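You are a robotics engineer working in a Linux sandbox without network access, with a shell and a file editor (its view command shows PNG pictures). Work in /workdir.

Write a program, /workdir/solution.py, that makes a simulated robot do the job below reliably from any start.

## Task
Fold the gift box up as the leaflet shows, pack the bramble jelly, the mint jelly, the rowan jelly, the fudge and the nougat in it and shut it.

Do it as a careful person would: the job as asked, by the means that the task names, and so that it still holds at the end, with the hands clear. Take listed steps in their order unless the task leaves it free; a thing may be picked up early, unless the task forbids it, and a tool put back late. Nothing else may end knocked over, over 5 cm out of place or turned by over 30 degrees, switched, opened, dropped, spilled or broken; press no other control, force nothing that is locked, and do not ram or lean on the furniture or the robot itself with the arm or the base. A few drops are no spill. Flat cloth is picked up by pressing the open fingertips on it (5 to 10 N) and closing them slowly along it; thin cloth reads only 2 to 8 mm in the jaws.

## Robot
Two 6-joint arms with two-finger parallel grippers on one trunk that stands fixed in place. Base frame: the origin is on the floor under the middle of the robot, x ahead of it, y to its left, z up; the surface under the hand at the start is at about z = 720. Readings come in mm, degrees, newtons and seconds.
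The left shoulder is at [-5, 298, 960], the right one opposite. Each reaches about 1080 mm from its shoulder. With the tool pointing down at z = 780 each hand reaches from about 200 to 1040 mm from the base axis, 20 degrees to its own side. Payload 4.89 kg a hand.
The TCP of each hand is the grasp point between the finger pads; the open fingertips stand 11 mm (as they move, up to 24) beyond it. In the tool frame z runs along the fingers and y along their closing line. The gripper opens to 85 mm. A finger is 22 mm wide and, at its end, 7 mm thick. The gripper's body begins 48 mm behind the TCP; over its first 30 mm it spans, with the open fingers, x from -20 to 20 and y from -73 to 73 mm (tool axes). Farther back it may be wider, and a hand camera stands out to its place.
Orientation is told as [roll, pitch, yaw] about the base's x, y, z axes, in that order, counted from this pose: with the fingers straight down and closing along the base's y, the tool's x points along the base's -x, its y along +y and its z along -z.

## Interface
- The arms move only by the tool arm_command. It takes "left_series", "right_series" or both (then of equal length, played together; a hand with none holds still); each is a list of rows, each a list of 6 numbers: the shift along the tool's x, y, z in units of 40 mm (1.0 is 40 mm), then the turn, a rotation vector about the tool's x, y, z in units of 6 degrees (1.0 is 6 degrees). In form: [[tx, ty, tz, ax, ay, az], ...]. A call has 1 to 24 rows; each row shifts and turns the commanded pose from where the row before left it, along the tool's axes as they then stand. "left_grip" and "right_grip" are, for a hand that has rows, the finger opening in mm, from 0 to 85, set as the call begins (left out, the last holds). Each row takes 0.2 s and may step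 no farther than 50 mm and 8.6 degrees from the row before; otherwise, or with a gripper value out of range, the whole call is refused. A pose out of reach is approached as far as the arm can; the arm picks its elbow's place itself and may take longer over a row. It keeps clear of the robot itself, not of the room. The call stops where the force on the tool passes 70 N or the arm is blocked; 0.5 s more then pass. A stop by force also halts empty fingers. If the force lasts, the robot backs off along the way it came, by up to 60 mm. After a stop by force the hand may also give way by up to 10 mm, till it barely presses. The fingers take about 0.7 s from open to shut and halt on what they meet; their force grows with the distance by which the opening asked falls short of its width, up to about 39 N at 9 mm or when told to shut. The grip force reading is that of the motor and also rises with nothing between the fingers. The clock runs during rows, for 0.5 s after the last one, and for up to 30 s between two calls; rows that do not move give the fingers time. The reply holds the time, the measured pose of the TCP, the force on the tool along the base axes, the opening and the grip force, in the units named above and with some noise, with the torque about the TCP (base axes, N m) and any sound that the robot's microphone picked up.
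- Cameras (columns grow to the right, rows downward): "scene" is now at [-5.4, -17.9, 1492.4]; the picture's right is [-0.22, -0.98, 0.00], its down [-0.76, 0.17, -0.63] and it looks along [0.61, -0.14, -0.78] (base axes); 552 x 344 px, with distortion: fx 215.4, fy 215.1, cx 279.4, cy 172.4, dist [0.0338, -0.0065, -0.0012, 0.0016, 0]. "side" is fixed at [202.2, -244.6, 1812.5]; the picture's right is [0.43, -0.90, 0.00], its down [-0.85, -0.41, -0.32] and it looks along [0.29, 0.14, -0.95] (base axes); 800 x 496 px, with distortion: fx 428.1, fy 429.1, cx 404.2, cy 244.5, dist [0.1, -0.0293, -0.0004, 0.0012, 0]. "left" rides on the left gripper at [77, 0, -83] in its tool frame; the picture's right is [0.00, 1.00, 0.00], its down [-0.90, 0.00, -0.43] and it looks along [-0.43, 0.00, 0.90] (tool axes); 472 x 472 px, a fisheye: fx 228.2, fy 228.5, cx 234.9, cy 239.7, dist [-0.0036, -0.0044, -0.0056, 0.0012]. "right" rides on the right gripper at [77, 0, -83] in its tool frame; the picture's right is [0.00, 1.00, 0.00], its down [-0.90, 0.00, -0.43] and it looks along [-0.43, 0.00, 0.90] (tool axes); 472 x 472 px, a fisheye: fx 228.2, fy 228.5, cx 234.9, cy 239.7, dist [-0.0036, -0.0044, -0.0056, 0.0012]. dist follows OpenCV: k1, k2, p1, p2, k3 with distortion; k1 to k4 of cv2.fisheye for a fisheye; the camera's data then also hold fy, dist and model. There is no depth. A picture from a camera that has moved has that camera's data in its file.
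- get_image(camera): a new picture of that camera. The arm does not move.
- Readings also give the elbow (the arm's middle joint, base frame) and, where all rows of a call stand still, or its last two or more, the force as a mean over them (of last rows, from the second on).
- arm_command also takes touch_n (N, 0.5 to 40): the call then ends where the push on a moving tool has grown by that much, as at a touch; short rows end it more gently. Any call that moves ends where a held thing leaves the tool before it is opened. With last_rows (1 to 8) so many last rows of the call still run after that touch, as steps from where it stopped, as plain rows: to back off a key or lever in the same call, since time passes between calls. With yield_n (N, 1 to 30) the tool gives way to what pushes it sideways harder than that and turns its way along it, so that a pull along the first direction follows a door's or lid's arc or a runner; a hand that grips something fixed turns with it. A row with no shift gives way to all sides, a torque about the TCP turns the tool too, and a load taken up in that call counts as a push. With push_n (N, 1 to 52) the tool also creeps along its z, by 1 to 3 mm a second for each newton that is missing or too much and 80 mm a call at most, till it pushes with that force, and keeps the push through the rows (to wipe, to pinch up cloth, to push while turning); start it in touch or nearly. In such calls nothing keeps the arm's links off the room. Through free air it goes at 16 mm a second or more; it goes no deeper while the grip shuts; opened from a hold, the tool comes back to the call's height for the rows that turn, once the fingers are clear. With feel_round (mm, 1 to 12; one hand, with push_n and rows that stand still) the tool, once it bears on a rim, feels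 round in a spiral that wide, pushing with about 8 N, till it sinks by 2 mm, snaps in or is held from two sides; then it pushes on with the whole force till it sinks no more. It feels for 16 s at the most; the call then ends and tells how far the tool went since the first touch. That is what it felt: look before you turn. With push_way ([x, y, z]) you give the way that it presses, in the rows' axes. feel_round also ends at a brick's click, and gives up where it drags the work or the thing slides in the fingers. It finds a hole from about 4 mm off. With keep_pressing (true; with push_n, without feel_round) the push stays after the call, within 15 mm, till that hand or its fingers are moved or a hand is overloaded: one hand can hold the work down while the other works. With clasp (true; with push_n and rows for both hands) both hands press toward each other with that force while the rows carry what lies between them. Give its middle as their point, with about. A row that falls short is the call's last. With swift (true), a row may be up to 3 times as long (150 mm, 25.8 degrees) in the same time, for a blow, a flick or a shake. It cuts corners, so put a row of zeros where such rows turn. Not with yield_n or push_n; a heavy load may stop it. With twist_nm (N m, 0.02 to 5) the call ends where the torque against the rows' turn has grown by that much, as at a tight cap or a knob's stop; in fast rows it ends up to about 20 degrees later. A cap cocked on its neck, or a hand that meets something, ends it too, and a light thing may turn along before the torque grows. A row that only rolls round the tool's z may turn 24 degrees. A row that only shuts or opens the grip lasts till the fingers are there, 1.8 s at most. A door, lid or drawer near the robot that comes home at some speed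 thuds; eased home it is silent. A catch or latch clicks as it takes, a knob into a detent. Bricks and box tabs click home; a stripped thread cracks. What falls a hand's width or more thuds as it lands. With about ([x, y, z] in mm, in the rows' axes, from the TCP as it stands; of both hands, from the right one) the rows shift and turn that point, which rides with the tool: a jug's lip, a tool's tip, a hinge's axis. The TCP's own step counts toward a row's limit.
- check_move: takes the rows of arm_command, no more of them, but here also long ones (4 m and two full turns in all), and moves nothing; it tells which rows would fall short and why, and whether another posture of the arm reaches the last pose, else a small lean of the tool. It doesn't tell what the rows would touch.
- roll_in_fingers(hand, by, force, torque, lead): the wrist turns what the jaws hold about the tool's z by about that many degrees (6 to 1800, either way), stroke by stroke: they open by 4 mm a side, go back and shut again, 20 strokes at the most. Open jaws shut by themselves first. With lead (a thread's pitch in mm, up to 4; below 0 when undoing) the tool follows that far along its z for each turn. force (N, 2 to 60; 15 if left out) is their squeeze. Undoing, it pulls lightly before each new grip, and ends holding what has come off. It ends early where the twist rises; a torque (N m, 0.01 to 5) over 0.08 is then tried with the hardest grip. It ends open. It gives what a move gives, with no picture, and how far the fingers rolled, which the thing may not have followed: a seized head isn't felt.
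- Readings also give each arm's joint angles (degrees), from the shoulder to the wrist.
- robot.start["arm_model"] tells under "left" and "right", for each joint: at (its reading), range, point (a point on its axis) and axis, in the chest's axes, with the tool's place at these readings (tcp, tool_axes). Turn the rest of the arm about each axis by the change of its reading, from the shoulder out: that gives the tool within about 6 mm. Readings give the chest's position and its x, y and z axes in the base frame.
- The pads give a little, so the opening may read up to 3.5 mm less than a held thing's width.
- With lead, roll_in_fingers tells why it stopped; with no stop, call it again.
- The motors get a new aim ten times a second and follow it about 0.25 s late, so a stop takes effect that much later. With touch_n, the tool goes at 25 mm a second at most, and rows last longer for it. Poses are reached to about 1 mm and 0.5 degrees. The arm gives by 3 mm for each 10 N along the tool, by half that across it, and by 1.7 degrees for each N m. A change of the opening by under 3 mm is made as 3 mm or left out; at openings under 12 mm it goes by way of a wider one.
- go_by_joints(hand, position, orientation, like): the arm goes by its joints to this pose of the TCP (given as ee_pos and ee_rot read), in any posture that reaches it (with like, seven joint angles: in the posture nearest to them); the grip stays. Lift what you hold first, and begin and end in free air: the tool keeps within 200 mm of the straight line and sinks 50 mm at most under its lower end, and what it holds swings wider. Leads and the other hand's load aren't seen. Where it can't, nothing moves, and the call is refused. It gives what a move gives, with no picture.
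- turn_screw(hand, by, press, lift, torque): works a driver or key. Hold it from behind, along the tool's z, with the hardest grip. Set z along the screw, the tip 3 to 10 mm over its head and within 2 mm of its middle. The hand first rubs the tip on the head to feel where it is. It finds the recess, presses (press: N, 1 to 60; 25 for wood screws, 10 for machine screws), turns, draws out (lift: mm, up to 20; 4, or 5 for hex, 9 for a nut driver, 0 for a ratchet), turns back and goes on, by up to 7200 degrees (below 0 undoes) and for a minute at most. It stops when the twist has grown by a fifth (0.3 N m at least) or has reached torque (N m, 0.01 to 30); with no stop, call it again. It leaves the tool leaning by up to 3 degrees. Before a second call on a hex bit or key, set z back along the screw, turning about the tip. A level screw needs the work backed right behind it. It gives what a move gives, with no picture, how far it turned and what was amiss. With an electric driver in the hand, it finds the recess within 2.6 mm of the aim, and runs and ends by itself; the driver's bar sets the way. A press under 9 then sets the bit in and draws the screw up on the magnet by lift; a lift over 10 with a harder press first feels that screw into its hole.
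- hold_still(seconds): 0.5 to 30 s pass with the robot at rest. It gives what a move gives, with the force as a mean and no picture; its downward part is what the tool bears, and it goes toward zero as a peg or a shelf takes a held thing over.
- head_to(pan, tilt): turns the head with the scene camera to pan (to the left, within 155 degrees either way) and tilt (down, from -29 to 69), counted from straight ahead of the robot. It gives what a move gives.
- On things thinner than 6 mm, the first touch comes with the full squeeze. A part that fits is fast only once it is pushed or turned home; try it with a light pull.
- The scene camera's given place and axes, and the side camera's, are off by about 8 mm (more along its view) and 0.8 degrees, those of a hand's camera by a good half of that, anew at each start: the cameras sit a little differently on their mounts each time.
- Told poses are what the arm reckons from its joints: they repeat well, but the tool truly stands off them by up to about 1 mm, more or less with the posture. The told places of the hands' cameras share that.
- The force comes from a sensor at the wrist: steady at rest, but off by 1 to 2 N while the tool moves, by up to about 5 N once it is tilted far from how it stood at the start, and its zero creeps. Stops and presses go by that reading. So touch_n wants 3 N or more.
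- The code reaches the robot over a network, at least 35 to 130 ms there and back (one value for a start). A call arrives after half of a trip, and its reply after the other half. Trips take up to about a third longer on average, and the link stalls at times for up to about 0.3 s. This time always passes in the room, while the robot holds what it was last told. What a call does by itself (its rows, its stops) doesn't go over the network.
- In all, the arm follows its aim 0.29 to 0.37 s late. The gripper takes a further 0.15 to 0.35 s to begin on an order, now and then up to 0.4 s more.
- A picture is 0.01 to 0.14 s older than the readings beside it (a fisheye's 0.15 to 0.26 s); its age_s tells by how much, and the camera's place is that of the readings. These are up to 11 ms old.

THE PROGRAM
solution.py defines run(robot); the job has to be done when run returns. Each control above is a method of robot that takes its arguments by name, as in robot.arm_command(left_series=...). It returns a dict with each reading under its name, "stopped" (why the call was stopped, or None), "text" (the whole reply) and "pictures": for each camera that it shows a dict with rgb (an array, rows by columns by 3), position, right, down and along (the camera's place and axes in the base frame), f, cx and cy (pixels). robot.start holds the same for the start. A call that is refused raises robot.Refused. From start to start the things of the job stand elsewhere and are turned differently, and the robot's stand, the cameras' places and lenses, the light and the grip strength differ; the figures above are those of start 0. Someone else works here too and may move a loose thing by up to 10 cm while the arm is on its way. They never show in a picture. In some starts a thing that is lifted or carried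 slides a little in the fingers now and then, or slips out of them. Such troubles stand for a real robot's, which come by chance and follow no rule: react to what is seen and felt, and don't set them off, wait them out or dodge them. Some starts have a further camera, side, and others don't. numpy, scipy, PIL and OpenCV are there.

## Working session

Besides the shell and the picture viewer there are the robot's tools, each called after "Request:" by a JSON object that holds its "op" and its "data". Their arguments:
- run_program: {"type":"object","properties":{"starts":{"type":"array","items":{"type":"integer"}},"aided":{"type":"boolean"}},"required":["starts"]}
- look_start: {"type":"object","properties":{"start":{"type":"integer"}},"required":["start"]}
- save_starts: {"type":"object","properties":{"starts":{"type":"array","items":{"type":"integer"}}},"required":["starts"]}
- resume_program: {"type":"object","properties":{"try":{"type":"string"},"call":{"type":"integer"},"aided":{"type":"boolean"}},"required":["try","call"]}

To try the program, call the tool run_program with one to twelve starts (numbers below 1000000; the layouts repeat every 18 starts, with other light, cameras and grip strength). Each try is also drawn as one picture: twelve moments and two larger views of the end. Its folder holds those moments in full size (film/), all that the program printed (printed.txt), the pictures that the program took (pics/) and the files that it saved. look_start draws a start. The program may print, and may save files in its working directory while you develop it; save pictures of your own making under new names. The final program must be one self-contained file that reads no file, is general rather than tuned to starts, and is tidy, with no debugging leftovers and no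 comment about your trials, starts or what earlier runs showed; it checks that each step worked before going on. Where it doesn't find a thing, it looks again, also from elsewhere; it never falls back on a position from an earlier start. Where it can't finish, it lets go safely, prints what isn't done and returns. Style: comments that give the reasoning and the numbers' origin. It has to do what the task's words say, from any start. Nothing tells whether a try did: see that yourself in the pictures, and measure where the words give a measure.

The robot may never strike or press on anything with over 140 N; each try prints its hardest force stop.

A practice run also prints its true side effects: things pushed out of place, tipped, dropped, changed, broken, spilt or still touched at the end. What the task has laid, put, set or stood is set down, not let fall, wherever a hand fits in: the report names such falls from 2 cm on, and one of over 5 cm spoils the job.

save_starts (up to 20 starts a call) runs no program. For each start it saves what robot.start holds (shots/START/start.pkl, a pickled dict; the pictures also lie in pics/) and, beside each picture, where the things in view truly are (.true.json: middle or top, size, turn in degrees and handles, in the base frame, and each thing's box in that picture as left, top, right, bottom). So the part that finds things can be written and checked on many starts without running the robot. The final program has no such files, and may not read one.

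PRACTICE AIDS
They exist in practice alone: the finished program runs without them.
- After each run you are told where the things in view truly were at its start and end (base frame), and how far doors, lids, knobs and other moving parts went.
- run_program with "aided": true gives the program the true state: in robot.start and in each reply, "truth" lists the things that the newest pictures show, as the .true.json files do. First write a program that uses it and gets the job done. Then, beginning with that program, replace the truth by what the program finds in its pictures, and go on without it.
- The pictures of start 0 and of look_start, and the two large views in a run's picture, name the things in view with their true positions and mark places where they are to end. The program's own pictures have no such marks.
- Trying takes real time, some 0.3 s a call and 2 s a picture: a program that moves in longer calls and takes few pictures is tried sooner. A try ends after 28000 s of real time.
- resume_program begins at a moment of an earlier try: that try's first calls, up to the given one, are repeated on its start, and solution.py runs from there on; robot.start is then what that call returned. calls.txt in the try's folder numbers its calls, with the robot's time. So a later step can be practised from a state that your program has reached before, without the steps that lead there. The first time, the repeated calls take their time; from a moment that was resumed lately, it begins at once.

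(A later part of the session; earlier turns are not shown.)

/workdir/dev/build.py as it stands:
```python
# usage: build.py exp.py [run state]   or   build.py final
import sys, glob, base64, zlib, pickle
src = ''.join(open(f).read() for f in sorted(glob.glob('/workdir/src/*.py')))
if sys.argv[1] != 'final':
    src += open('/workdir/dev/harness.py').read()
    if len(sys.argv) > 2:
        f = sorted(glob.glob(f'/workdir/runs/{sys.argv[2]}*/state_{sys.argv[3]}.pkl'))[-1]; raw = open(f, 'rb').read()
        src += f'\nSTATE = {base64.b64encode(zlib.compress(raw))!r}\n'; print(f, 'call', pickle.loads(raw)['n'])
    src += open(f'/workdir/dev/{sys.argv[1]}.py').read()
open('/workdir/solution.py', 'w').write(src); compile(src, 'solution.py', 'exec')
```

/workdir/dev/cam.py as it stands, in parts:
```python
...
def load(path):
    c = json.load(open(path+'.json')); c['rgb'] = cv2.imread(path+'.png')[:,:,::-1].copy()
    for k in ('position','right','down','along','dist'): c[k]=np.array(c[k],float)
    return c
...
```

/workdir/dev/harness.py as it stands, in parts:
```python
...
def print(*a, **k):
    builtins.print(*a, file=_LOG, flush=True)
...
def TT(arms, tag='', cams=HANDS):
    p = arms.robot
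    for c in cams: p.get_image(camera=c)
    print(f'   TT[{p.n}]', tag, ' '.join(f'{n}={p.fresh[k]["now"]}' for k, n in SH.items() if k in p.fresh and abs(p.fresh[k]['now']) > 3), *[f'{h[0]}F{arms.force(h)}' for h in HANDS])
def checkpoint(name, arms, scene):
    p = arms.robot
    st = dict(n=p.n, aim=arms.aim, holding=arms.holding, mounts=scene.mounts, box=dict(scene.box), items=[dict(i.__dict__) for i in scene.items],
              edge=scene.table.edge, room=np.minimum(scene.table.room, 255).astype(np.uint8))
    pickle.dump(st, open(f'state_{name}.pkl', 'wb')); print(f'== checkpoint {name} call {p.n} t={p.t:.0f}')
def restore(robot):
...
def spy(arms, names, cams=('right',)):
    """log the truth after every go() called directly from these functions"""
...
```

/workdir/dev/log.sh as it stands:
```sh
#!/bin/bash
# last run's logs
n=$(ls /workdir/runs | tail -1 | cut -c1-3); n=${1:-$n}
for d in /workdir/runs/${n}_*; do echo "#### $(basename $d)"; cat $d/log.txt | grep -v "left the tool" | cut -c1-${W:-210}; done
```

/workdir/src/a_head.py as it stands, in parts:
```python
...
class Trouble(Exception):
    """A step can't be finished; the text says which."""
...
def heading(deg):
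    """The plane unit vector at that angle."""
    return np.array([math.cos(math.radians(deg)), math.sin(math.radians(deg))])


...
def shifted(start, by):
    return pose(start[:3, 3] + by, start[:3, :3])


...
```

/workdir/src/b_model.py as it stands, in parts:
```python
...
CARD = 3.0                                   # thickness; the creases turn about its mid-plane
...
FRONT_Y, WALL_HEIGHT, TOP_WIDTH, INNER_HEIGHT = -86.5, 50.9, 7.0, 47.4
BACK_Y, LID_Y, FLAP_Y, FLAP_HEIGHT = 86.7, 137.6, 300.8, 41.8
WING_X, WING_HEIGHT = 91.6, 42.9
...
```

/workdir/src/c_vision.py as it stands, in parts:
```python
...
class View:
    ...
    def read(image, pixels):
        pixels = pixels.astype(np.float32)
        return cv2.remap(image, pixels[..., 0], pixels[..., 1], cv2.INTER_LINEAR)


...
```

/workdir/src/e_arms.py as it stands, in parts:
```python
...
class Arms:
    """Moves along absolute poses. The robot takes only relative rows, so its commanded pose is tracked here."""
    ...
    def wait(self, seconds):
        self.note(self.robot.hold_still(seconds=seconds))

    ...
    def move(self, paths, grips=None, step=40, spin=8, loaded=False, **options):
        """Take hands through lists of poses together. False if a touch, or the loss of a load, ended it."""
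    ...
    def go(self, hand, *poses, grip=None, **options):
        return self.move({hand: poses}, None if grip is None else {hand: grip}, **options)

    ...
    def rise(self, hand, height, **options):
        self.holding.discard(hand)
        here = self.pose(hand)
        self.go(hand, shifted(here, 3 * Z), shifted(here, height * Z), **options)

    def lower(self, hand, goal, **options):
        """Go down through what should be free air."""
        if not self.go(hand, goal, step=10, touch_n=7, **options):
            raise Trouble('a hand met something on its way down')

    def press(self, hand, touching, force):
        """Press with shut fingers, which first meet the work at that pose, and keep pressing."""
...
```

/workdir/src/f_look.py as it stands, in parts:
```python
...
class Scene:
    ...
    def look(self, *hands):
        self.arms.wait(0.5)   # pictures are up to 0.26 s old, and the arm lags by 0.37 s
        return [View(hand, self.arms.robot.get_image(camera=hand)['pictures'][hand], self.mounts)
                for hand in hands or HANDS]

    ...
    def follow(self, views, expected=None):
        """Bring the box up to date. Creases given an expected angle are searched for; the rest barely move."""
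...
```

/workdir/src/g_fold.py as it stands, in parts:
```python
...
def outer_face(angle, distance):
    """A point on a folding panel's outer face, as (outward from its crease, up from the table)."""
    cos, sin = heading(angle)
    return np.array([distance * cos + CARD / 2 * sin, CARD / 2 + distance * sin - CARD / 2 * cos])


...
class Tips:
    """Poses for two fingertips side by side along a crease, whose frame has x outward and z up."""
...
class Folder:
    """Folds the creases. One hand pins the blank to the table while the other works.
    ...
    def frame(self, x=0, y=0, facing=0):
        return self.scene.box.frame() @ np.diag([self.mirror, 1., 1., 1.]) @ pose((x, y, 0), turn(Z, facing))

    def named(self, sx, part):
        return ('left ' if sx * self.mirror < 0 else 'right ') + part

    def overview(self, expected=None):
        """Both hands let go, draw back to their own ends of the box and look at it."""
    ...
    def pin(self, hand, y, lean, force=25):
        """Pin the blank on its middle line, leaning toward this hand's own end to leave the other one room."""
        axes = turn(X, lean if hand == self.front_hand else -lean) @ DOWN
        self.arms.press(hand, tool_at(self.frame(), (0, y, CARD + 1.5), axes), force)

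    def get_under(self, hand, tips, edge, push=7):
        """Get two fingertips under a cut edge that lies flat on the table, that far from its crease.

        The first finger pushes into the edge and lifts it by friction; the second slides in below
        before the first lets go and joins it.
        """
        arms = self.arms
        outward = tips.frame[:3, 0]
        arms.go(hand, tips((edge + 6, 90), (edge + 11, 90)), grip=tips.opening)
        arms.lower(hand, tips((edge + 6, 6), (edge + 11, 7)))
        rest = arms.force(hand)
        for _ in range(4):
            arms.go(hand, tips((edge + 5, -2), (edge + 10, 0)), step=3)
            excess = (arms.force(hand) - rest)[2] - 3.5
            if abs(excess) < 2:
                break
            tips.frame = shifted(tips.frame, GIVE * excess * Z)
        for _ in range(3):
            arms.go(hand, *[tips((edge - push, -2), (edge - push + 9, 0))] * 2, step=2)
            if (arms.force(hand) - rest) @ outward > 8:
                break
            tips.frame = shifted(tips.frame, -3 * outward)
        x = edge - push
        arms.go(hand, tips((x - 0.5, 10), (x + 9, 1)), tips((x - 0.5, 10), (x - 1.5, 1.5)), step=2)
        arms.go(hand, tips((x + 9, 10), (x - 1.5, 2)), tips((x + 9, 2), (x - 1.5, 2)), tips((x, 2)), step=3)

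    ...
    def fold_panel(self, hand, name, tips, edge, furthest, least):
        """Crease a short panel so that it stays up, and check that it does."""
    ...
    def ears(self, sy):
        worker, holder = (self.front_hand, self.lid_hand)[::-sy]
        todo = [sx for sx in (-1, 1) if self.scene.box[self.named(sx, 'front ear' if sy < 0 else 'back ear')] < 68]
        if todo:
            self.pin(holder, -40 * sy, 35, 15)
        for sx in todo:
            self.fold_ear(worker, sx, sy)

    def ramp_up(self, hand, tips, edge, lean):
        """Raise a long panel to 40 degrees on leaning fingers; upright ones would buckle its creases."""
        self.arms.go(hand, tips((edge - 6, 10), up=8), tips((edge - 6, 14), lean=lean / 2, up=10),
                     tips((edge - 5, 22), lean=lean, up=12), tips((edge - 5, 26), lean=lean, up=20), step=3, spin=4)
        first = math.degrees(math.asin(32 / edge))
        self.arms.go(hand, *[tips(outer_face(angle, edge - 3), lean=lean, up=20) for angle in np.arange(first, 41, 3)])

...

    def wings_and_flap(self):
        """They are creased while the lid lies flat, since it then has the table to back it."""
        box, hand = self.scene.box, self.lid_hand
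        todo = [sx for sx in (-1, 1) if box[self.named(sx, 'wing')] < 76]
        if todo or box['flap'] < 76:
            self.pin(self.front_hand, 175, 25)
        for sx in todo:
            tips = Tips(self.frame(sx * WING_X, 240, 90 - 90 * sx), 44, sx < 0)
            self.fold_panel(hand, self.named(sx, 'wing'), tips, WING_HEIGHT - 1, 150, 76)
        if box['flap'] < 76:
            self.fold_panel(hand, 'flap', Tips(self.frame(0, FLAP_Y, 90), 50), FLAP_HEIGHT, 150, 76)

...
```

```bash
cd /workdir; cat dev/layouts.py | head -30; python3 - <<'E'
import json,glob
for s in range(18):
    T={}
    for f in glob.glob(f'shots/{s}/pics/*.true.json')+glob.glob(f'shots/{s}/*.true.json'):
        d=json.load(open(f)); d=d if isinstance(d,list) else d.get('things',d)
        for t in d: T[t['name']]=t
    out=f'{s:2d} '
    for n in ('gift box','bramble jelly','mint jelly','rowan jelly','fudge','nougat'):
        t=T.get(n); out+= (f"{n[:3]} {t['centre'][0]:4.0f},{t['centre'][1]:4.0f}"+(f" {t['yaw']:4.0f}" if 'jelly' not in n else '')+' | ') if t else n[:3]+' ? | '
    print(out, [k for k in T if 'gift' not in k and 'jelly' not in k and k not in('fudge','nougat')])
E
```

```text
import json, glob, numpy as np, cv2, sys
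sys.path.insert(0,'/workdir/dev'); from cam import *
def things(s):
    D={}
    for f in sorted(glob.glob(f'/workdir/shots/{s}/pics/*.true.json')):
        d=json.load(open(f))
        for t in (d if isinstance(d,list) else d['things']): D[t['name']]=t
    return D
def rect(c, x0,x1,y0,y1, z=720, s=2.0):
    X,Y=np.meshgrid(np.arange(x1,x0,-s),np.arange(y1,y0,-s),indexing='ij')
    uv=project(c,np.stack([X,Y,np.full_like(X,z)],-1)).astype(np.float32)
    return cv2.remap(c['rgb'],uv[...,0],uv[...,1],cv2.INTER_LINEAR)
if __name__=='__main__':
    ims=[]
    for s in range(18):
        D=things(s); b=D['gift box']
        print(s,'box',b['centre'][:2],b['yaw'],'|',' '.join(f"{k[:3]}({t['centre'][0]:.0f},{t['centre'][1]:.0f})"+(f"y{t['yaw']:.0f}" if k=='leaflet' else '') for k,t in D.items() if not k.startswith('gift') and 'centre' in t), 'side' if glob.glob(f'/workdir/shots/{s}/pics/000_side.png') else '')
        c=load(f'/workdir/shots/{s}/pics/000_scene'); im=rect(c,380,1280,-800,800,s=3.3)[:,:,::-1].copy()
        cv2.putText(im,str(s),(4,18),0,.6,(0,255,255),2)
        for x in range(400,1300,200): cv2.line(im,(0,int((1280-x)/3.3)),(8,int((1280-x)/3.3)),(255,255,255))
        ims.append(im)
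    cv2.imwrite('/workdir/pics/a.png',np.vstack([np.hstack(ims[i:i+3]) for i in range(0,18,3)]))
 0 gif  659,-186  -24 | bra  562,-589 | min  779,-501 | row  479,-495 | fud  589, 305 -144 | nou  477, 268  178 |  []
 1 gif  795,-130 -174 | bra  562,-370 | min  577,-502 | row  699,-539 | fud  791, 158    4 | nou  629, 179   96 |  []
 2 gif  683,  30  -25 | bra  578,-177 | min  781,-275 | row  686,-231 | fud  645, 425  -27 | nou  960, 438  -96 |  []
 3 gif  715,-112    4 | bra  668,-356 | min  856,-330 | row  767,-396 | fud  610, 391  -85 | nou  587, 277  139 |  []
 4 gif  756,  79   28 | bra  683,-218 | min  634,-147 | row  956,-177 | fud  807, 467   -3 | nou 1008, 534 -124 |  []
 5 gif  651, -85  -16 | bra  534,-313 | min  660,-321 | row  729,-427 | fud  750, 505   84 | nou  727, 339    2 |  []
 6 gif  799, -60   -8 | bra  639,-256 | min  701,-352 | row  740,-453 | fud  775, 403 -109 | nou  899, 429   29 |  []
 7 gif  748,-156   24 | bra  621,-339 | min  781,-437 | row  851,-392 | fud  779, 364  -37 | nou  898, 295  -10 |  []
 8 gif  681,-118    4 | bra  603,-516 | min  887,-340 | row  692,-398 | fud  920, 266  -22 | nou  756, 344  180 |  []
 9 gif  770,  81    5 | bra  736,-249 | min  776,-421 | row  974,-219 | fud  724, 503 -142 | nou  847, 489   38 |  []
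10 gif  667, -80   27 | bra  592,-433 | min  729,-502 | row  513,-271 | fud  655, 289 -168 | nou  887, 341  138 |  []
11 gif  630, -29   32 | bra  634,-435 | min  882,-152 | row  786,-329 | fud  788, 468 -179 | nou  582, 486   58 |  ['leaflet']
12 gif  661, -46    3 | bra  672,-350 | min  580,-340 | row  832,-399 | fud  610, 478  -22 | nou  743, 338  -72 |  []
13 gif  712, -84   -2 | bra  566,-392 | min  852,-454 | row  759,-348 | fud  606, 310 -125 | nou  900, 342   74 |  []
14 gif  723, -99   17 | bra  765,-501 | min  804,-330 | row  877,-355 | fud  664, 337  -45 | nou  984, 331   18 |  []
15 gif  742, -20   16 | bra  941,-154 | min  648,-323 | row  728,-438 | fud  994, 289  -53 | nou  671, 501  -11 |  []
16 gif  675,  70 -175 | bra  528,-218 | min  620,-542 | row  684,-491 | fud  635, 408 -141 | nou  532, 277   47 |  []
17 gif  714,-151  -12 | bra  889,-393 | min  605,-444 | row  723,-415 | fud  658, 392    6 | nou  901, 219  142 |  []
```

```bash
cd /workdir; python3 - <<'E'
p='src/g_fold.py'; s=open(p).read()
s=s.replace("""tips((edge - 5, 22), lean=lean, up=12), tips((edge - 5, 26), lean=lean, up=20), step=3, spin=4)
        first = math.degrees(math.asin(32 / edge))""","""tips((edge - 5, 25), lean=lean, up=12), tips((edge - 6, 31), lean=lean, up=20), step=3, spin=4)
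        first = math.degrees(math.asin(36 / edge))""")
a=s.index("    def wings_and_flap(self):")
s=s[:a]+'''    def swing_lid_up(self, edge):
        """Raise the back wall, and the lid with it, up to the ears. Returns the fingers' poses."""
        tips = Tips(self.frame(0, BACK_Y, 90), 50, False)
        self.get_under(self.lid_hand, tips, edge, 6)
        self.ramp_up(self.lid_hand, tips, edge, 40)
        self.arms.go(self.lid_hand, *[tips(outer_face(angle, edge - np.interp(angle, (45, 60), (3, 25))), lean=40,
                                           up=np.interp(angle, (45, 60), (20, 0))) for angle in range(42, 100, 4)])
        return tips

    def back_wall(self):
        """Crease the back wall. Only the shut lid can hold it up, so it is laid back for the next steps."""
        arms, scene, hand = self.arms, self.scene, self.lid_hand
        arms.press(self.front_hand, Tips(self.frame(0, -35, -90), 0)((0, CARD), lean=20, face=-1), 25)
        if scene.box['back wall'] < 25:
            edge = FLAP_Y + FLAP_HEIGHT - BACK_Y
            tips = self.swing_lid_up(edge)
            arms.go(hand, *[tips(outer_face(angle, edge - 25), lean=40) for angle in range(95, 39, -5)],
                    tips((edge + 10, 150), lean=40))
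            scene.follow(scene.look(), {'back wall': 40})
            if scene.box['back wall'] < 25:
                raise Trouble('the back wall did not come up')
        self.lay_lid_back()

    def lay_lid_back(self):
        """Push the lid down on the table again, while the other hand holds the tray."""
        arms, hand = self.arms, self.lid_hand
        finger = Tips(self.frame(0, BACK_Y, 90), 0, False)
        arms.go(hand, finger((280, 270)), finger((70, 270), face=0), grip=0)
        arms.go(hand, *[finger(135 * heading(angle) + (0, CARD), face=0) for angle in range(60, -1, -5)])
        arms.wait(self.DWELL)
        self.scene.box.update({'back wall': 0, 'lid': 0})

    def wings_and_flap(self):
        """They are creased while the lid lies flat, since it then has the table to back it."""
        box, hand = self.scene.box, self.lid_hand
        todo = [sx for sx in (-1, 1) if box[self.named(sx, 'wing')] < 70]
        if todo or box['flap'] < 68:
            self.pin(self.front_hand, 175, 25)
        for sx in todo:
            tips = Tips(self.frame(sx * WING_X, 240, 90 - 90 * sx), 44, sx < 0)
            self.fold_panel(hand, self.named(sx, 'wing'), tips, WING_HEIGHT - 1, 140, 70)
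        if box['flap'] < 68:
            self.fold_panel(hand, 'flap', Tips(self.frame(0, FLAP_Y, 90), 50), FLAP_HEIGHT, 135, 68)

    def shut_lid(self):
        """Swing the lid over, with the other hand steering the flap in behind the front wall."""
        arms, scene, hand, helper = self.arms, self.scene, self.lid_hand, self.front_hand
        front = Tips(self.frame(0, FRONT_Y, -90), 0)
        arms.press(helper, front((-TOP_WIDTH / 2, WALL_HEIGHT + CARD), lean=20, face=-1), 25)
        self.swing_lid_up(FLAP_Y - BACK_Y + CARD / 2)
        scene.box.update({'lid': 11})
        scene.follow(scene.look(), {'back wall': 88})
        if scene.box['back wall'] < 70:
            raise Trouble('the lid did not come up')
        back = Tips(self.frame(0, BACK_Y, 90), 0, False)

        def on_lid(total):
            return back((0, WALL_HEIGHT) + outer_face(total, 138), lean=np.interp(total, (100, 170), (40, 15)))

        def on_flap(total, inward=13):
            # Lower than 66 the leaning fingers would meet the front wall.
            crease = CARD / 2 + WALL_HEIGHT + (FLAP_Y - LID_Y) * heading(total)[1]
            return front((-inward, max(crease - 28, 66)), lean=35)

        arms.go(hand, *[on_lid(total) for total in range(105, 136, 5)], grip=0)
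        arms.rise(helper, 8)
        arms.go(helper, on_flap(158, -35))
        arms.go(hand, *[on_lid(total) for total in (142, 148, 153, 158)])
        arms.go(helper, on_flap(158), step=5)
        totals = range(159, 170)
        if not arms.move({hand: [on_lid(total) for total in totals], helper: [on_flap(total) for total in totals]},
                         touch_n=12):
            raise Trouble('the lid met something')
        arms.go(helper, on_flap(169, -40))
        arms.go(hand, *[on_lid(total) for total in np.arange(170, 184.1, 0.5)], touch_n=15)
        arms.wait(self.DWELL)
        arms.go(hand, shifted(arms.aim[hand], 25 * Z), step=2)
'''
open(p,'w').write(s)

p='src/e_arms.py'; s=open(p).read()
open(p,'w').write(s)
E
cat > dev/x2.py <<'E'
def run(robot):
    arms, scene = restore(robot); f = Folder(arms, scene)
    try:
        f.wings_and_flap(); f.overview(); checkpoint('pack', arms, scene)
        spy(arms, ('shut_lid',), ('left', 'right', 'side'))
        f.shut_lid(); Arms.go = GO
        arms.rise('left', 100); arms.wait(10); TT(arms, 'end', ('left', 'right', 'side'))
    except Trouble as e:
        print('TROUBLE', e); TT(arms)
GO = Arms.go
E
python3 dev/build.py x2 043 wings; python3 - <<'E'
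import pickle,glob
# what check_move's text looks like
import subprocess
print(subprocess.run("grep -rh -i -A3 'fall short\|reaches' /workdir/runs/*/printed.txt /workdir/runs/*/log.txt | head -12 | cut -c1-300",shell=True,capture_output=True,text=True).stdout)
E
```

```text
/workdir/runs/043_start13/state_wings.pkl call 294
left hand would fall short: row 1 (row 1: joint 3 at its end (1 is at the shoulder); short by 86.0 mm and 32.0 degrees; no clear posture reaches the last pose from here)
<stdin>:4: SyntaxWarning: invalid escape sequence '\|'
```

Request:
{"op": "resume_program", "data": {"try": "043_start13", "call": 294, "aided": true}}

```text
start 13: the program ran to its end; ended at 722 s after 68 calls; force stops 0; side effects: gift box roll is still touched; gift box flap is still touched; picture: runs/044_start13/film.png
truly, at the start (base frame, mm): gift box middle [712.0, -84.0, 721.0], turned -2.0 degrees; bramble jelly middle [566.0, -392.0, 741.0], turned 47.0 degrees; gift box inside top [712.0, -83.0, 723.0], turned -2.0 degrees; mint jelly middle [852.0, -454.0, 741.0], turned -39.0 degrees; rowan jelly middle [759.0, -348.0, 741.0], turned 115.0 degrees; fudge middle [606.0, 310.0, 732.0], turned -125.0 degrees; nougat middle [900.0, 342.0, 732.0], turned 74.0 degrees; gift box left lid wing middle [608.0, 142.0, 721.0], turned to 0.0 degrees (shut 90.0, open 0.0); gift box left back ear middle [594.0, 31.0, 721.0], turned to 0.0 degrees (shut 90.0, open 0.0); gift box lid middle [720.0, 135.0, 721.0], turned to 0.0 degrees (shut 90.0, open 0.0); gift box back wall middle [716.0, 28.0, 721.0], turned to -0.0 degrees (shut 90.0, open 0.0); gift box left side middle [590.0, -80.0, 721.0], turned to 0.0 degrees (shut 90.0, open 0.0);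 gift box left front ear middle [586.0, -193.0, 721.0], turned to -0.0 degrees (shut 90.0, open 0.0); gift box inner wall middle [706.0, -254.0, 721.0], turned to -0.0 degrees (shut 90.0, open 0.0); gift box lid flap middle [723.0, 237.0, 721.0], turned to 0.0 degrees (shut 90.0, open 0.0); gift box wall top middle [707.0, -226.0, 721.0], turned to -0.0 degrees (shut 90.0, open 0.0)
truly, at the end (base frame, mm): gift box middle [706.0, -88.0, 722.0], turned -2.0 degrees; bramble jelly middle [566.0, -392.0, 741.0], turned 47.0 degrees; gift box inside top [706.0, -87.0, 723.0], turned -2.0 degrees; mint jelly middle [852.0, -454.0, 741.0], turned -39.0 degrees; rowan jelly middle [759.0, -348.0, 741.0], turned 115.0 degrees; fudge middle [606.0, 310.0, 732.0], turned -125.0 degrees; nougat middle [900.0, 342.0, 732.0], turned 74.0 degrees; gift box wall top middle [704.0, -172.0, 772.0], turned to 94.4 degrees (shut 90.0, open 0.0); gift box lid flap middle [714.0, 217.0, 742.0], turned to 78.7 degrees (shut 90.0, open 0.0); gift box front wall middle [703.0, -175.0, 747.0], turned to 89.5 degrees (shut 90.0, open 0.0); gift box inner wall middle [704.0, -168.0, 747.0], turned to 84.8 degrees (shut 90.0, open 0.0); gift box lid middle [712.0, 131.0, 722.0], turned to -1.7 degrees (shut 90.0, open 0.0); gift box right side middle [802.0, -91.0, 747.0], turned to 89.7 degrees (shut 90.0, open 0.0); gift box left side middle [609.0, -86.0, 747.0], turned to 89.7 degrees (shut 90.0, open 0.0); gift box right lid wing middle [808.0, 132.0, 741.0], turned to 78.7 degrees (shut 90.0, open 0.0); gift box left lid wing middle [617.0, 137.0, 742.0], turned to 80.5 degrees (shut 90.0, open 0.0)
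truly, parts that move: gift box left lid wing turns from 90 (shut) to 0 (open) degrees: 0 at the start, 0 to 136.4 on the way, 80.5 at the end; gift box left back ear turns from 90 (shut) to 0 (open) degrees: 0 at the start, 0 to 152.1 on the way, 90.5 at the end; gift box lid turns from 90 (shut) to 0 (open) degrees: 0 at the start, -1.7 to 14.3 on the way, -1.7 at the end; gift box back wall turns from 90 (shut) to 0 (open) degrees: -0 at the start, -0.1 to 89.3 on the way, 1.3 at the end; gift box left side turns from 90 (shut) to 0 (open) degrees: 0 at the start, 0 to 89.8 on the way, 89.7 at the end; gift box left front ear turns from 90 (shut) to 0 (open) degrees: -0 at the start, -0 to 89.6 on the way, 89.6 at the end; gift box inner wall turns from 90 (shut) to 0 (open) degrees: -0 at the start, -0 to 84.8 on the way, 84.8 at the end; gift box lid flap turns from 90 (shut) to 0 (open) degrees: 0 at the start, 0 to 134.7 on the way, 78.7 at the end
```

```bash
cd /workdir; dev/log.sh | sed -E 's/ (LS|RS|LFE|RFE|FW|WT|IW|LBE|RBE)=[0-9./]*//g'
```

```text
#### 044_start13
[316] t=613 wings_and_flap:1013>fold_panel:831 0.66 box 708.0 -86.2 719.6 -2.6 (err 1.0 0.8 0.4) LW=80/81
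[332] t=654 wings_and_flap:1013>fold_panel:831 0.78 box 706.6 -84.8 719.6 -1.7 (err 1.6 1.2 0.3) LW=80/81 RW=77/79
[348] t=696 wings_and_flap:1015>fold_panel:831 0.70 box 707.7 -87.0 719.6 -1.5 (err 1.7 1.0 0.5) LW=80/81 RW=77/79 FL=81/79
[353] t=704 overview:773 0.67 box 707.6 -88.2 719.6 -1.5 (err 1.6 -0.2 0.5) LW=80/80 RW=76/79 FL=79/79
== checkpoint pack call 353 t=704
   [359] shut_lid:1022>swing_lid_up:976>get_under:790>lower:596 stopped in row 7 (left hand): the force on the tool changed by as much as was asked; the commanded pose now lies on the row's line, as far along a
TROUBLE a hand met something on its way down
   TT[362]  LW=80.5 RW=78.7 FL=78.7 lF[0.6 0.2 2.5] rF[-0.8  0.8 24.5]
```

```bash
cd /workdir; ls runs | tail -2; python3 - <<'E'
p='src/g_fold.py'; s=open(p).read()
s=s.replace('''        arms.go(hand, tips((edge + 6, 90), (edge + 11, 90)), grip=tips.opening)
        arms.lower(hand, tips((edge + 6, 6), (edge + 11, 7)))
''','''        out = edge + 6 + overhang
        arms.go(hand, tips((out, 90), (out + 5, 90)), grip=tips.opening)
        arms.lower(hand, tips((out, 6), (out + 5, 7)))
''')
s=s.replace("def get_under(self, hand, tips, edge, push=7):","def get_under(self, hand, tips, edge, push=7, overhang=0):")
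s=s.replace("self.get_under(self.lid_hand, tips, edge, 6)","self.get_under(self.lid_hand, tips, edge, 6, 15 * (self.scene.box['flap'] > 35))")
open(p,'w').write(s)
E
grep -n "overhang" src/g_fold.py
cat > dev/x2.py <<'E'
def run(robot):
    arms, scene = restore(robot); f = Folder(arms, scene)
    try:
        spy(arms, ('shut_lid', 'ramp_up'), ('left', 'right', 'side'))
        f.shut_lid(); Arms.go = GO
        arms.rise('left', 100); arms.wait(10); TT(arms, 'end', ('left', 'right', 'side'))
    except Trouble as e:
        print('TROUBLE', e); TT(arms)
GO = Arms.go
E
python3 dev/build.py x2 044 pack
```

```text
043_start13
044_start13
77:    def get_under(self, hand, tips, edge, push=7, overhang=0):
85:        out = edge + 6 + overhang
145:        # A back ear that overhangs the back wall's crease would block it, so these go further.
/workdir/runs/044_start13/state_pack.pkl call 353
```

Request:
{"op": "resume_program", "data": {"try": "044_start13", "call": 353, "aided": true}}

```text
start 13: the program ran to its end; ended at 744 s after 24 calls; force stops 0; side effects: gift box roll is still touched; gift box lid is still touched; picture: runs/045_start13/film.png
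truly, at the start (base frame, mm): gift box middle [712.0, -84.0, 721.0], turned -2.0 degrees; bramble jelly middle [566.0, -392.0, 741.0], turned 47.0 degrees; gift box inside top [712.0, -83.0, 723.0], turned -2.0 degrees; mint jelly middle [852.0, -454.0, 741.0], turned -39.0 degrees; rowan jelly middle [759.0, -348.0, 741.0], turned 115.0 degrees; fudge middle [606.0, 310.0, 732.0], turned -125.0 degrees; nougat middle [900.0, 342.0, 732.0], turned 74.0 degrees; gift box left lid wing middle [608.0, 142.0, 721.0], turned to 0.0 degrees (shut 90.0, open 0.0); gift box left back ear middle [594.0, 31.0, 721.0], turned to 0.0 degrees (shut 90.0, open 0.0); gift box lid middle [720.0, 135.0, 721.0], turned to 0.0 degrees (shut 90.0, open 0.0); gift box back wall middle [716.0, 28.0, 721.0], turned to -0.0 degrees (shut 90.0, open 0.0); gift box left side middle [590.0, -80.0, 721.0], turned to 0.0 degrees (shut 90.0, open 0.0); gift box left front ear middle [586.0, -193.0, 721.0], turned to -0.0 degrees (shut 90.0, open 0.0); gift box inner wall middle [706.0, -254.0, 721.0], turned to -0.0 degrees (shut 90.0, open 0.0); gift box lid flap middle [723.0, 237.0, 721.0], turned to 0.0 degrees (shut 90.0, open 0.0); gift box wall top middle [707.0, -226.0, 721.0], turned to -0.0 degrees (shut 90.0, open 0.0)
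truly, at the end (base frame, mm): gift box middle [706.0, -92.0, 721.0], turned -1.0 degrees; bramble jelly middle [566.0, -392.0, 741.0], turned 47.0 degrees; gift box inside top [706.0, -90.0, 723.0], turned -1.0 degrees; mint jelly middle [852.0, -454.0, 741.0], turned -39.0 degrees; rowan jelly middle [759.0, -348.0, 741.0], turned 115.0 degrees; fudge middle [606.0, 310.0, 732.0], turned -125.0 degrees; nougat middle [900.0, 342.0, 732.0], turned 74.0 degrees; gift box wall top middle [704.0, -174.0, 772.0], turned to 94.0 degrees (shut 90.0, open 0.0); gift box lid flap middle [707.0, -52.0, 934.0], turned to 79.4 degrees (shut 90.0, open 0.0); gift box front wall middle [704.0, -178.0, 747.0], turned to 90.5 degrees (shut 90.0, open 0.0); gift box inner wall middle [704.0, -171.0, 747.0], turned to 85.2 degrees (shut 90.0, open 0.0); gift box lid middle [708.0, -18.0, 853.0], turned to 8.6 degrees (shut 90.0, open 0.0); gift box right lid wing middle [803.0, -41.0, 853.0], turned to 78.7 degrees (shut 90.0, open 0.0); gift box left lid wing middle [612.0, -36.0, 853.0], turned to 80.5 degrees (shut 90.0, open 0.0); gift box right side middle [802.0, -94.0, 747.0], turned to 89.8 degrees (shut 90.0, open 0.0); gift box left side middle [609.0, -89.0, 747.0], turned to 89.8 degrees (shut 90.0, open 0.0)
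truly, parts that move: gift box left lid wing turns from 90 (shut) to 0 (open) degrees: 0 at the start, 0 to 136.4 on the way, 80.5 at the end; gift box left back ear turns from 90 (shut) to 0 (open) degrees: 0 at the start, 0 to 90.6 on the way, 90.5 at the end; gift box lid turns from 90 (shut) to 0 (open) degrees: 0 at the start, -2 to 8.7 on the way, 8.6 at the end; gift box back wall turns from 90 (shut) to 0 (open) degrees: -0 at the start, -0 to 1.3 on the way, 1.3 at the end; gift box left side turns from 90 (shut) to 0 (open) degrees: 0 at the start, 0 to 89.8 on the way, 89.8 at the end; gift box left front ear turns from 90 (shut) to 0 (open) degrees: -0 at the start, -0 to 90.8 on the way, 90.8 at the end; gift box inner wall turns from 90 (shut) to 0 (open) degrees: -0 at the start, -0 to 85.2 on the way, 85.2 at the end; gift box lid flap turns from 90 (shut) to 0 (open) degrees: 0 at the start, 0 to 134.7 on the way, 79.4 at the end
```

```bash
cd /workdir; dev/log.sh | sed -E 's/ (LS|RS|LFE|RFE|FW|WT|IW|LBE|RBE)=[0-9./]*//g'
```

```text
#### 045_start13
   TT[367] ramp_up:881 w=50.3 LW=80.5 RW=78.7 FL=79.4 lF[-0.7  3.3  1.3] rF[-1.3 -3.7 22.8]
   TT[371] ramp_up:884 w=50.3 LW=80.5 RW=78.7 FL=79.4 lF[-0.8  2.9  1.2] rF[-1.1 -3.7 22.8]
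[375] t=742 shut_lid:1025 FAILED box 707.6 -88.2 719.6 -1.5 (err 1.6 3.8 0.5) LID=11/9 LW=80/80 RW=76/79 FL=79/79
TROUBLE the box does not look as it should
   TT[377]  LID=8.6 LW=80.5 RW=78.7 FL=79.4 lF[-1.   2.9  1. ] rF[-0.8 -3.7 22.7]
```

```bash
cd /workdir && ls && wc -l src/*.py dev/*.py && cat src/a_head.py src/b_model.py
```

```text
dev
pics
runs
shots
solution.py
src
start0
   67 src/a_head.py
  112 src/b_model.py
  140 src/c_vision.py
  163 src/d_find.py
  132 src/e_arms.py
   90 src/f_look.py
  346 src/g_fold.py
   39 src/h_pack.py
   26 dev/aid.py
   10 dev/build.py
   15 dev/cam.py
   21 dev/e1.py
   13 dev/e10.py
   13 dev/e11.py
   29 dev/e12.py
   21 dev/e13.py
   10 dev/e14.py
   30 dev/e15.py
   22 dev/e2.py
   22 dev/e3.py
   12 dev/e4.py
   14 dev/e5.py
   17 dev/e6.py
   19 dev/e7.py
   32 dev/e8.py
   27 dev/e9.py
   66 dev/harness.py
   22 dev/layouts.py
   78 dev/lib0.py
   82 dev/lib1.py
   18 dev/m.py
   13 dev/v1.py
   22 dev/v2.py
   12 dev/v3.py
   17 dev/v4.py
   12 dev/v5.py
   30 dev/v6.py
    9 dev/v7.py
   11 dev/v8.py
   14 dev/vlib.py
   11 dev/x1.py
    9 dev/x2.py
   10 dev/x3.py
 1878 total
"""Fold the mailer-type gift box, pack three jars and two cartons in it, and shut it.

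Lengths are in mm, angles in degrees, forces in N. A pose is a 4 x 4 matrix in the base frame.
The box's own frame lies on the table under the middle of its base, with y toward the lid.
"""
import math
import re

import cv2
import numpy as np
from scipy import ndimage
from scipy.spatial.transform import Rotation

HANDS = ('left', 'right')
X, Y, Z = np.eye(3)
DOWN = np.diag([-1., 1., -1.])   # the tool's axes at roll, pitch and yaw zero


class Trouble(Exception):
    """A step can't be finished; the text says which."""


# ---------------------------------------------------------------- geometry

def unit(v):
    v = np.asarray(v, float)
    return v / np.linalg.norm(v)


def heading(deg):
    """The plane unit vector at that angle."""
    return np.array([math.cos(math.radians(deg)), math.sin(math.radians(deg))])


def wrap(deg, period=360):
    return (deg + period / 2) % period - period / 2


def turn(axis, deg):
    return cv2.Rodrigues(unit(axis) * math.radians(deg))[0]


def pose(point=(0, 0, 0), axes=np.eye(3)):
    result = np.eye(4)
    result[:3, :3], result[:3, 3] = axes, point
    return result


def shifted(start, by):
    return pose(start[:3, 3] + by, start[:3, :3])


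def carry(frame, points):
    """Points given in a frame, told in that frame's parent."""
    return np.asarray(points, float) @ frame[:3, :3].T + frame[:3, 3]


def step_between(a, b):
    """Shift and rotation vector (degrees) from pose a to pose b, along a's axes."""
    back = a[:3, :3].T
    return back @ (b[:3, 3] - a[:3, 3]), Rotation.from_matrix(back @ b[:3, :3]).as_rotvec(degrees=True)


def blend(a, b, share):
    shift, spin = step_between(a, b)
    return a @ pose(shift * share, Rotation.from_rotvec(spin * share, degrees=True).as_matrix())


# ---------------------------------------------------------------- the blank

# The blank's cut, measured on hand-camera pictures rectified onto the table.
CARD = 3.0                                   # thickness; the creases turn about its mid-plane
SIDE_X, SIDE_HEIGHT, EAR_Y = 96.6, 50.7, 83.3
FRONT_Y, WALL_HEIGHT, TOP_WIDTH, INNER_HEIGHT = -86.5, 50.9, 7.0, 47.4
BACK_Y, LID_Y, FLAP_Y, FLAP_HEIGHT = 86.7, 137.6, 300.8, 41.8
WING_X, WING_HEIGHT = 91.6, 42.9
TOP_Y = FRONT_Y - WALL_HEIGHT
INNER_Y = TOP_Y - TOP_WIDTH


class Panel:
    """A flat piece of the blank. Its outline starts and ends on the crease that carries it."""

    def __init__(self, parent, crease, outward, outline, creased=()):
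        self.parent = parent
        self.crease = np.array([*crease, CARD / 2])
        self.outward = np.array([*outward, 0.])
        self.outline = np.array(outline, float)
        self.cut = [i not in creased and i != len(outline) - 1 for i in range(len(outline))]


def cut_blank():
    def across(*half):
        return list(half) + [(-x, y) for x, y in reversed(half)]

    panels = {
        'base': Panel(None, (0, 0), (0, 1), across((SIDE_X, FRONT_Y), (SIDE_X, BACK_Y)), (0, 1, 2)),
        'front wall': Panel('base', (0, FRONT_Y), (0, -1), across((SIDE_X, FRONT_Y), (SIDE_X, TOP_Y)), (1,)),
        'wall top': Panel('front wall', (0, TOP_Y), (0, -1), across((93.3, TOP_Y), (93.3, INNER_Y)), (1,)),
        'inner wall': Panel('wall top', (0, INNER_Y), (0, -1), across(
            (93.3, INNER_Y), (90.8, -191.8), (69, -191.8), (68, -194.7), (37, -194.7), (36, -191.8))),
        'back wall': Panel('base', (0, BACK_Y), (0, 1), across((SIDE_X, BACK_Y), (SIDE_X, LID_Y)), (1,)),
        'lid': Panel('back wall', (0, LID_Y), (0, 1), across((WING_X, LID_Y), (WING_X, FLAP_Y)), (0, 1, 2)),
        'flap': Panel('lid', (0, FLAP_Y), (0, 1), across((86.8, FLAP_Y), (75.2, FLAP_Y + FLAP_HEIGHT)))}
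    for name, sx in (('left', -1), ('right', 1)):
        rim = SIDE_X + SIDE_HEIGHT
        panels[f'{name} side'] = Panel('base', (sx * SIDE_X, 0), (sx, 0), [
            (sx * x, y) for x, y in ((SIDE_X, -EAR_Y), (rim, -EAR_Y), (rim, EAR_Y), (SIDE_X, EAR_Y))], (0, 2))
        for end, sy in (('front', -1), ('back', 1)):
            panels[f'{name} {end} ear'] = Panel(f'{name} side', (0, sy * EAR_Y), (0, sy), [
                (sx * x, sy * y) for x, y in ((100, EAR_Y), (100, 141.5), (135, 141.5), (145.4, 121), (145.4, EAR_Y))])
        panels[f'{name} wing'] = Panel('lid', (sx * WING_X, 0), (sx, 0), [
            (sx * x, y) for x, y in ((WING_X, 143), (104, 148), (117, 160.5), (126.5, 175), (134.5, 190.5),
                                     (134.5, 276.6), (WING_X, 293.6))])
    return panels


def edge_samples(panels, spacing=6):
    """Points along all outlines: their panel, place, outward normal, and whether the edge is a cut."""
    rows = []
    for index, panel in enumerate(panels.values()):
        ends = np.roll(panel.outline, -1, axis=0)
        sense = np.sign(np.sum(panel.outline[:, 0] * ends[:, 1] - panel.outline[:, 1] * ends[:, 0]))
        for a, b, cut in zip(panel.outline, ends, panel.cut):
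            count = int(np.linalg.norm(b - a) / spacing) - 1
            along = unit(b - a)
            for i in range(count):
                rows.append((index, *(a + (b - a) * (i + 1) / (count + 1)), along[1] * sense, -along[0] * sense, cut))
    rows = np.array(rows)
    return rows[:, 0].astype(int), rows[:, 1:3], rows[:, 3:5], rows[:, 5] > 0


PANELS = cut_blank()
CREASES = [name for name in PANELS if name != 'base']
EDGE_PANEL, EDGE_POINT, EDGE_NORMAL, EDGE_CUT = edge_samples(PANELS)


def in_polygon(points, polygon):
    x, y = points[:, :1], points[:, 1:]
    a, b = polygon, np.roll(polygon, -1, axis=0)
    spans = (a[:, 1] > y) != (b[:, 1] > y)
    crossing = a[:, 0] + (y - a[:, 1]) * (b[:, 0] - a[:, 0]) / (b[:, 1] - a[:, 1] + 1e-9)
    return np.sum(spans & (x < crossing), axis=1) % 2 == 1


class Box(dict):
    """Where the box stands (x, y, z, yaw) and how far each crease is folded from flat."""

    def __init__(self, *values, **more):
        super().__init__(dict.fromkeys(CREASES, 0.))
        self.update(*values, **more)

    def but(self, changes):
        return Box({**self, **changes})

    def frame(self):
        return pose((self['x'], self['y'], self['z']), turn(Z, self['yaw']))

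    def frames(self):
        """For each panel, the pose that takes it from the flat blank to its present place."""
        frames = {'base': self.frame()}
        for name in CREASES:
            panel = PANELS[name]
            fold = turn((panel.outward[1], -panel.outward[0], 0), self[name])
            frames[name] = frames[panel.parent] @ pose(panel.crease - fold @ panel.crease, fold)
        return np.array(list(frames.values()))

    def first_hit(self, eye, points, skip):
        """At which share of the way from eye to each point the card is first met, own panel aside."""
        nearest = np.full(len(points), np.inf)
        for index, (frame, panel) in enumerate(zip(self.frames(), PANELS.values())):
            back = np.linalg.inv(frame)
            start = carry(back, eye)
            rays = carry(back, points) - start
            share = (CARD / 2 - start[2]) / (rays[:, 2] + 1e-9)
            hit = (share > 0) & (skip != index) & in_polygon(start[:2] + rays[:, :2] * share[:, None], panel.outline)
            nearest = np.where(hit, np.minimum(nearest, share), nearest)
        return nearest
```

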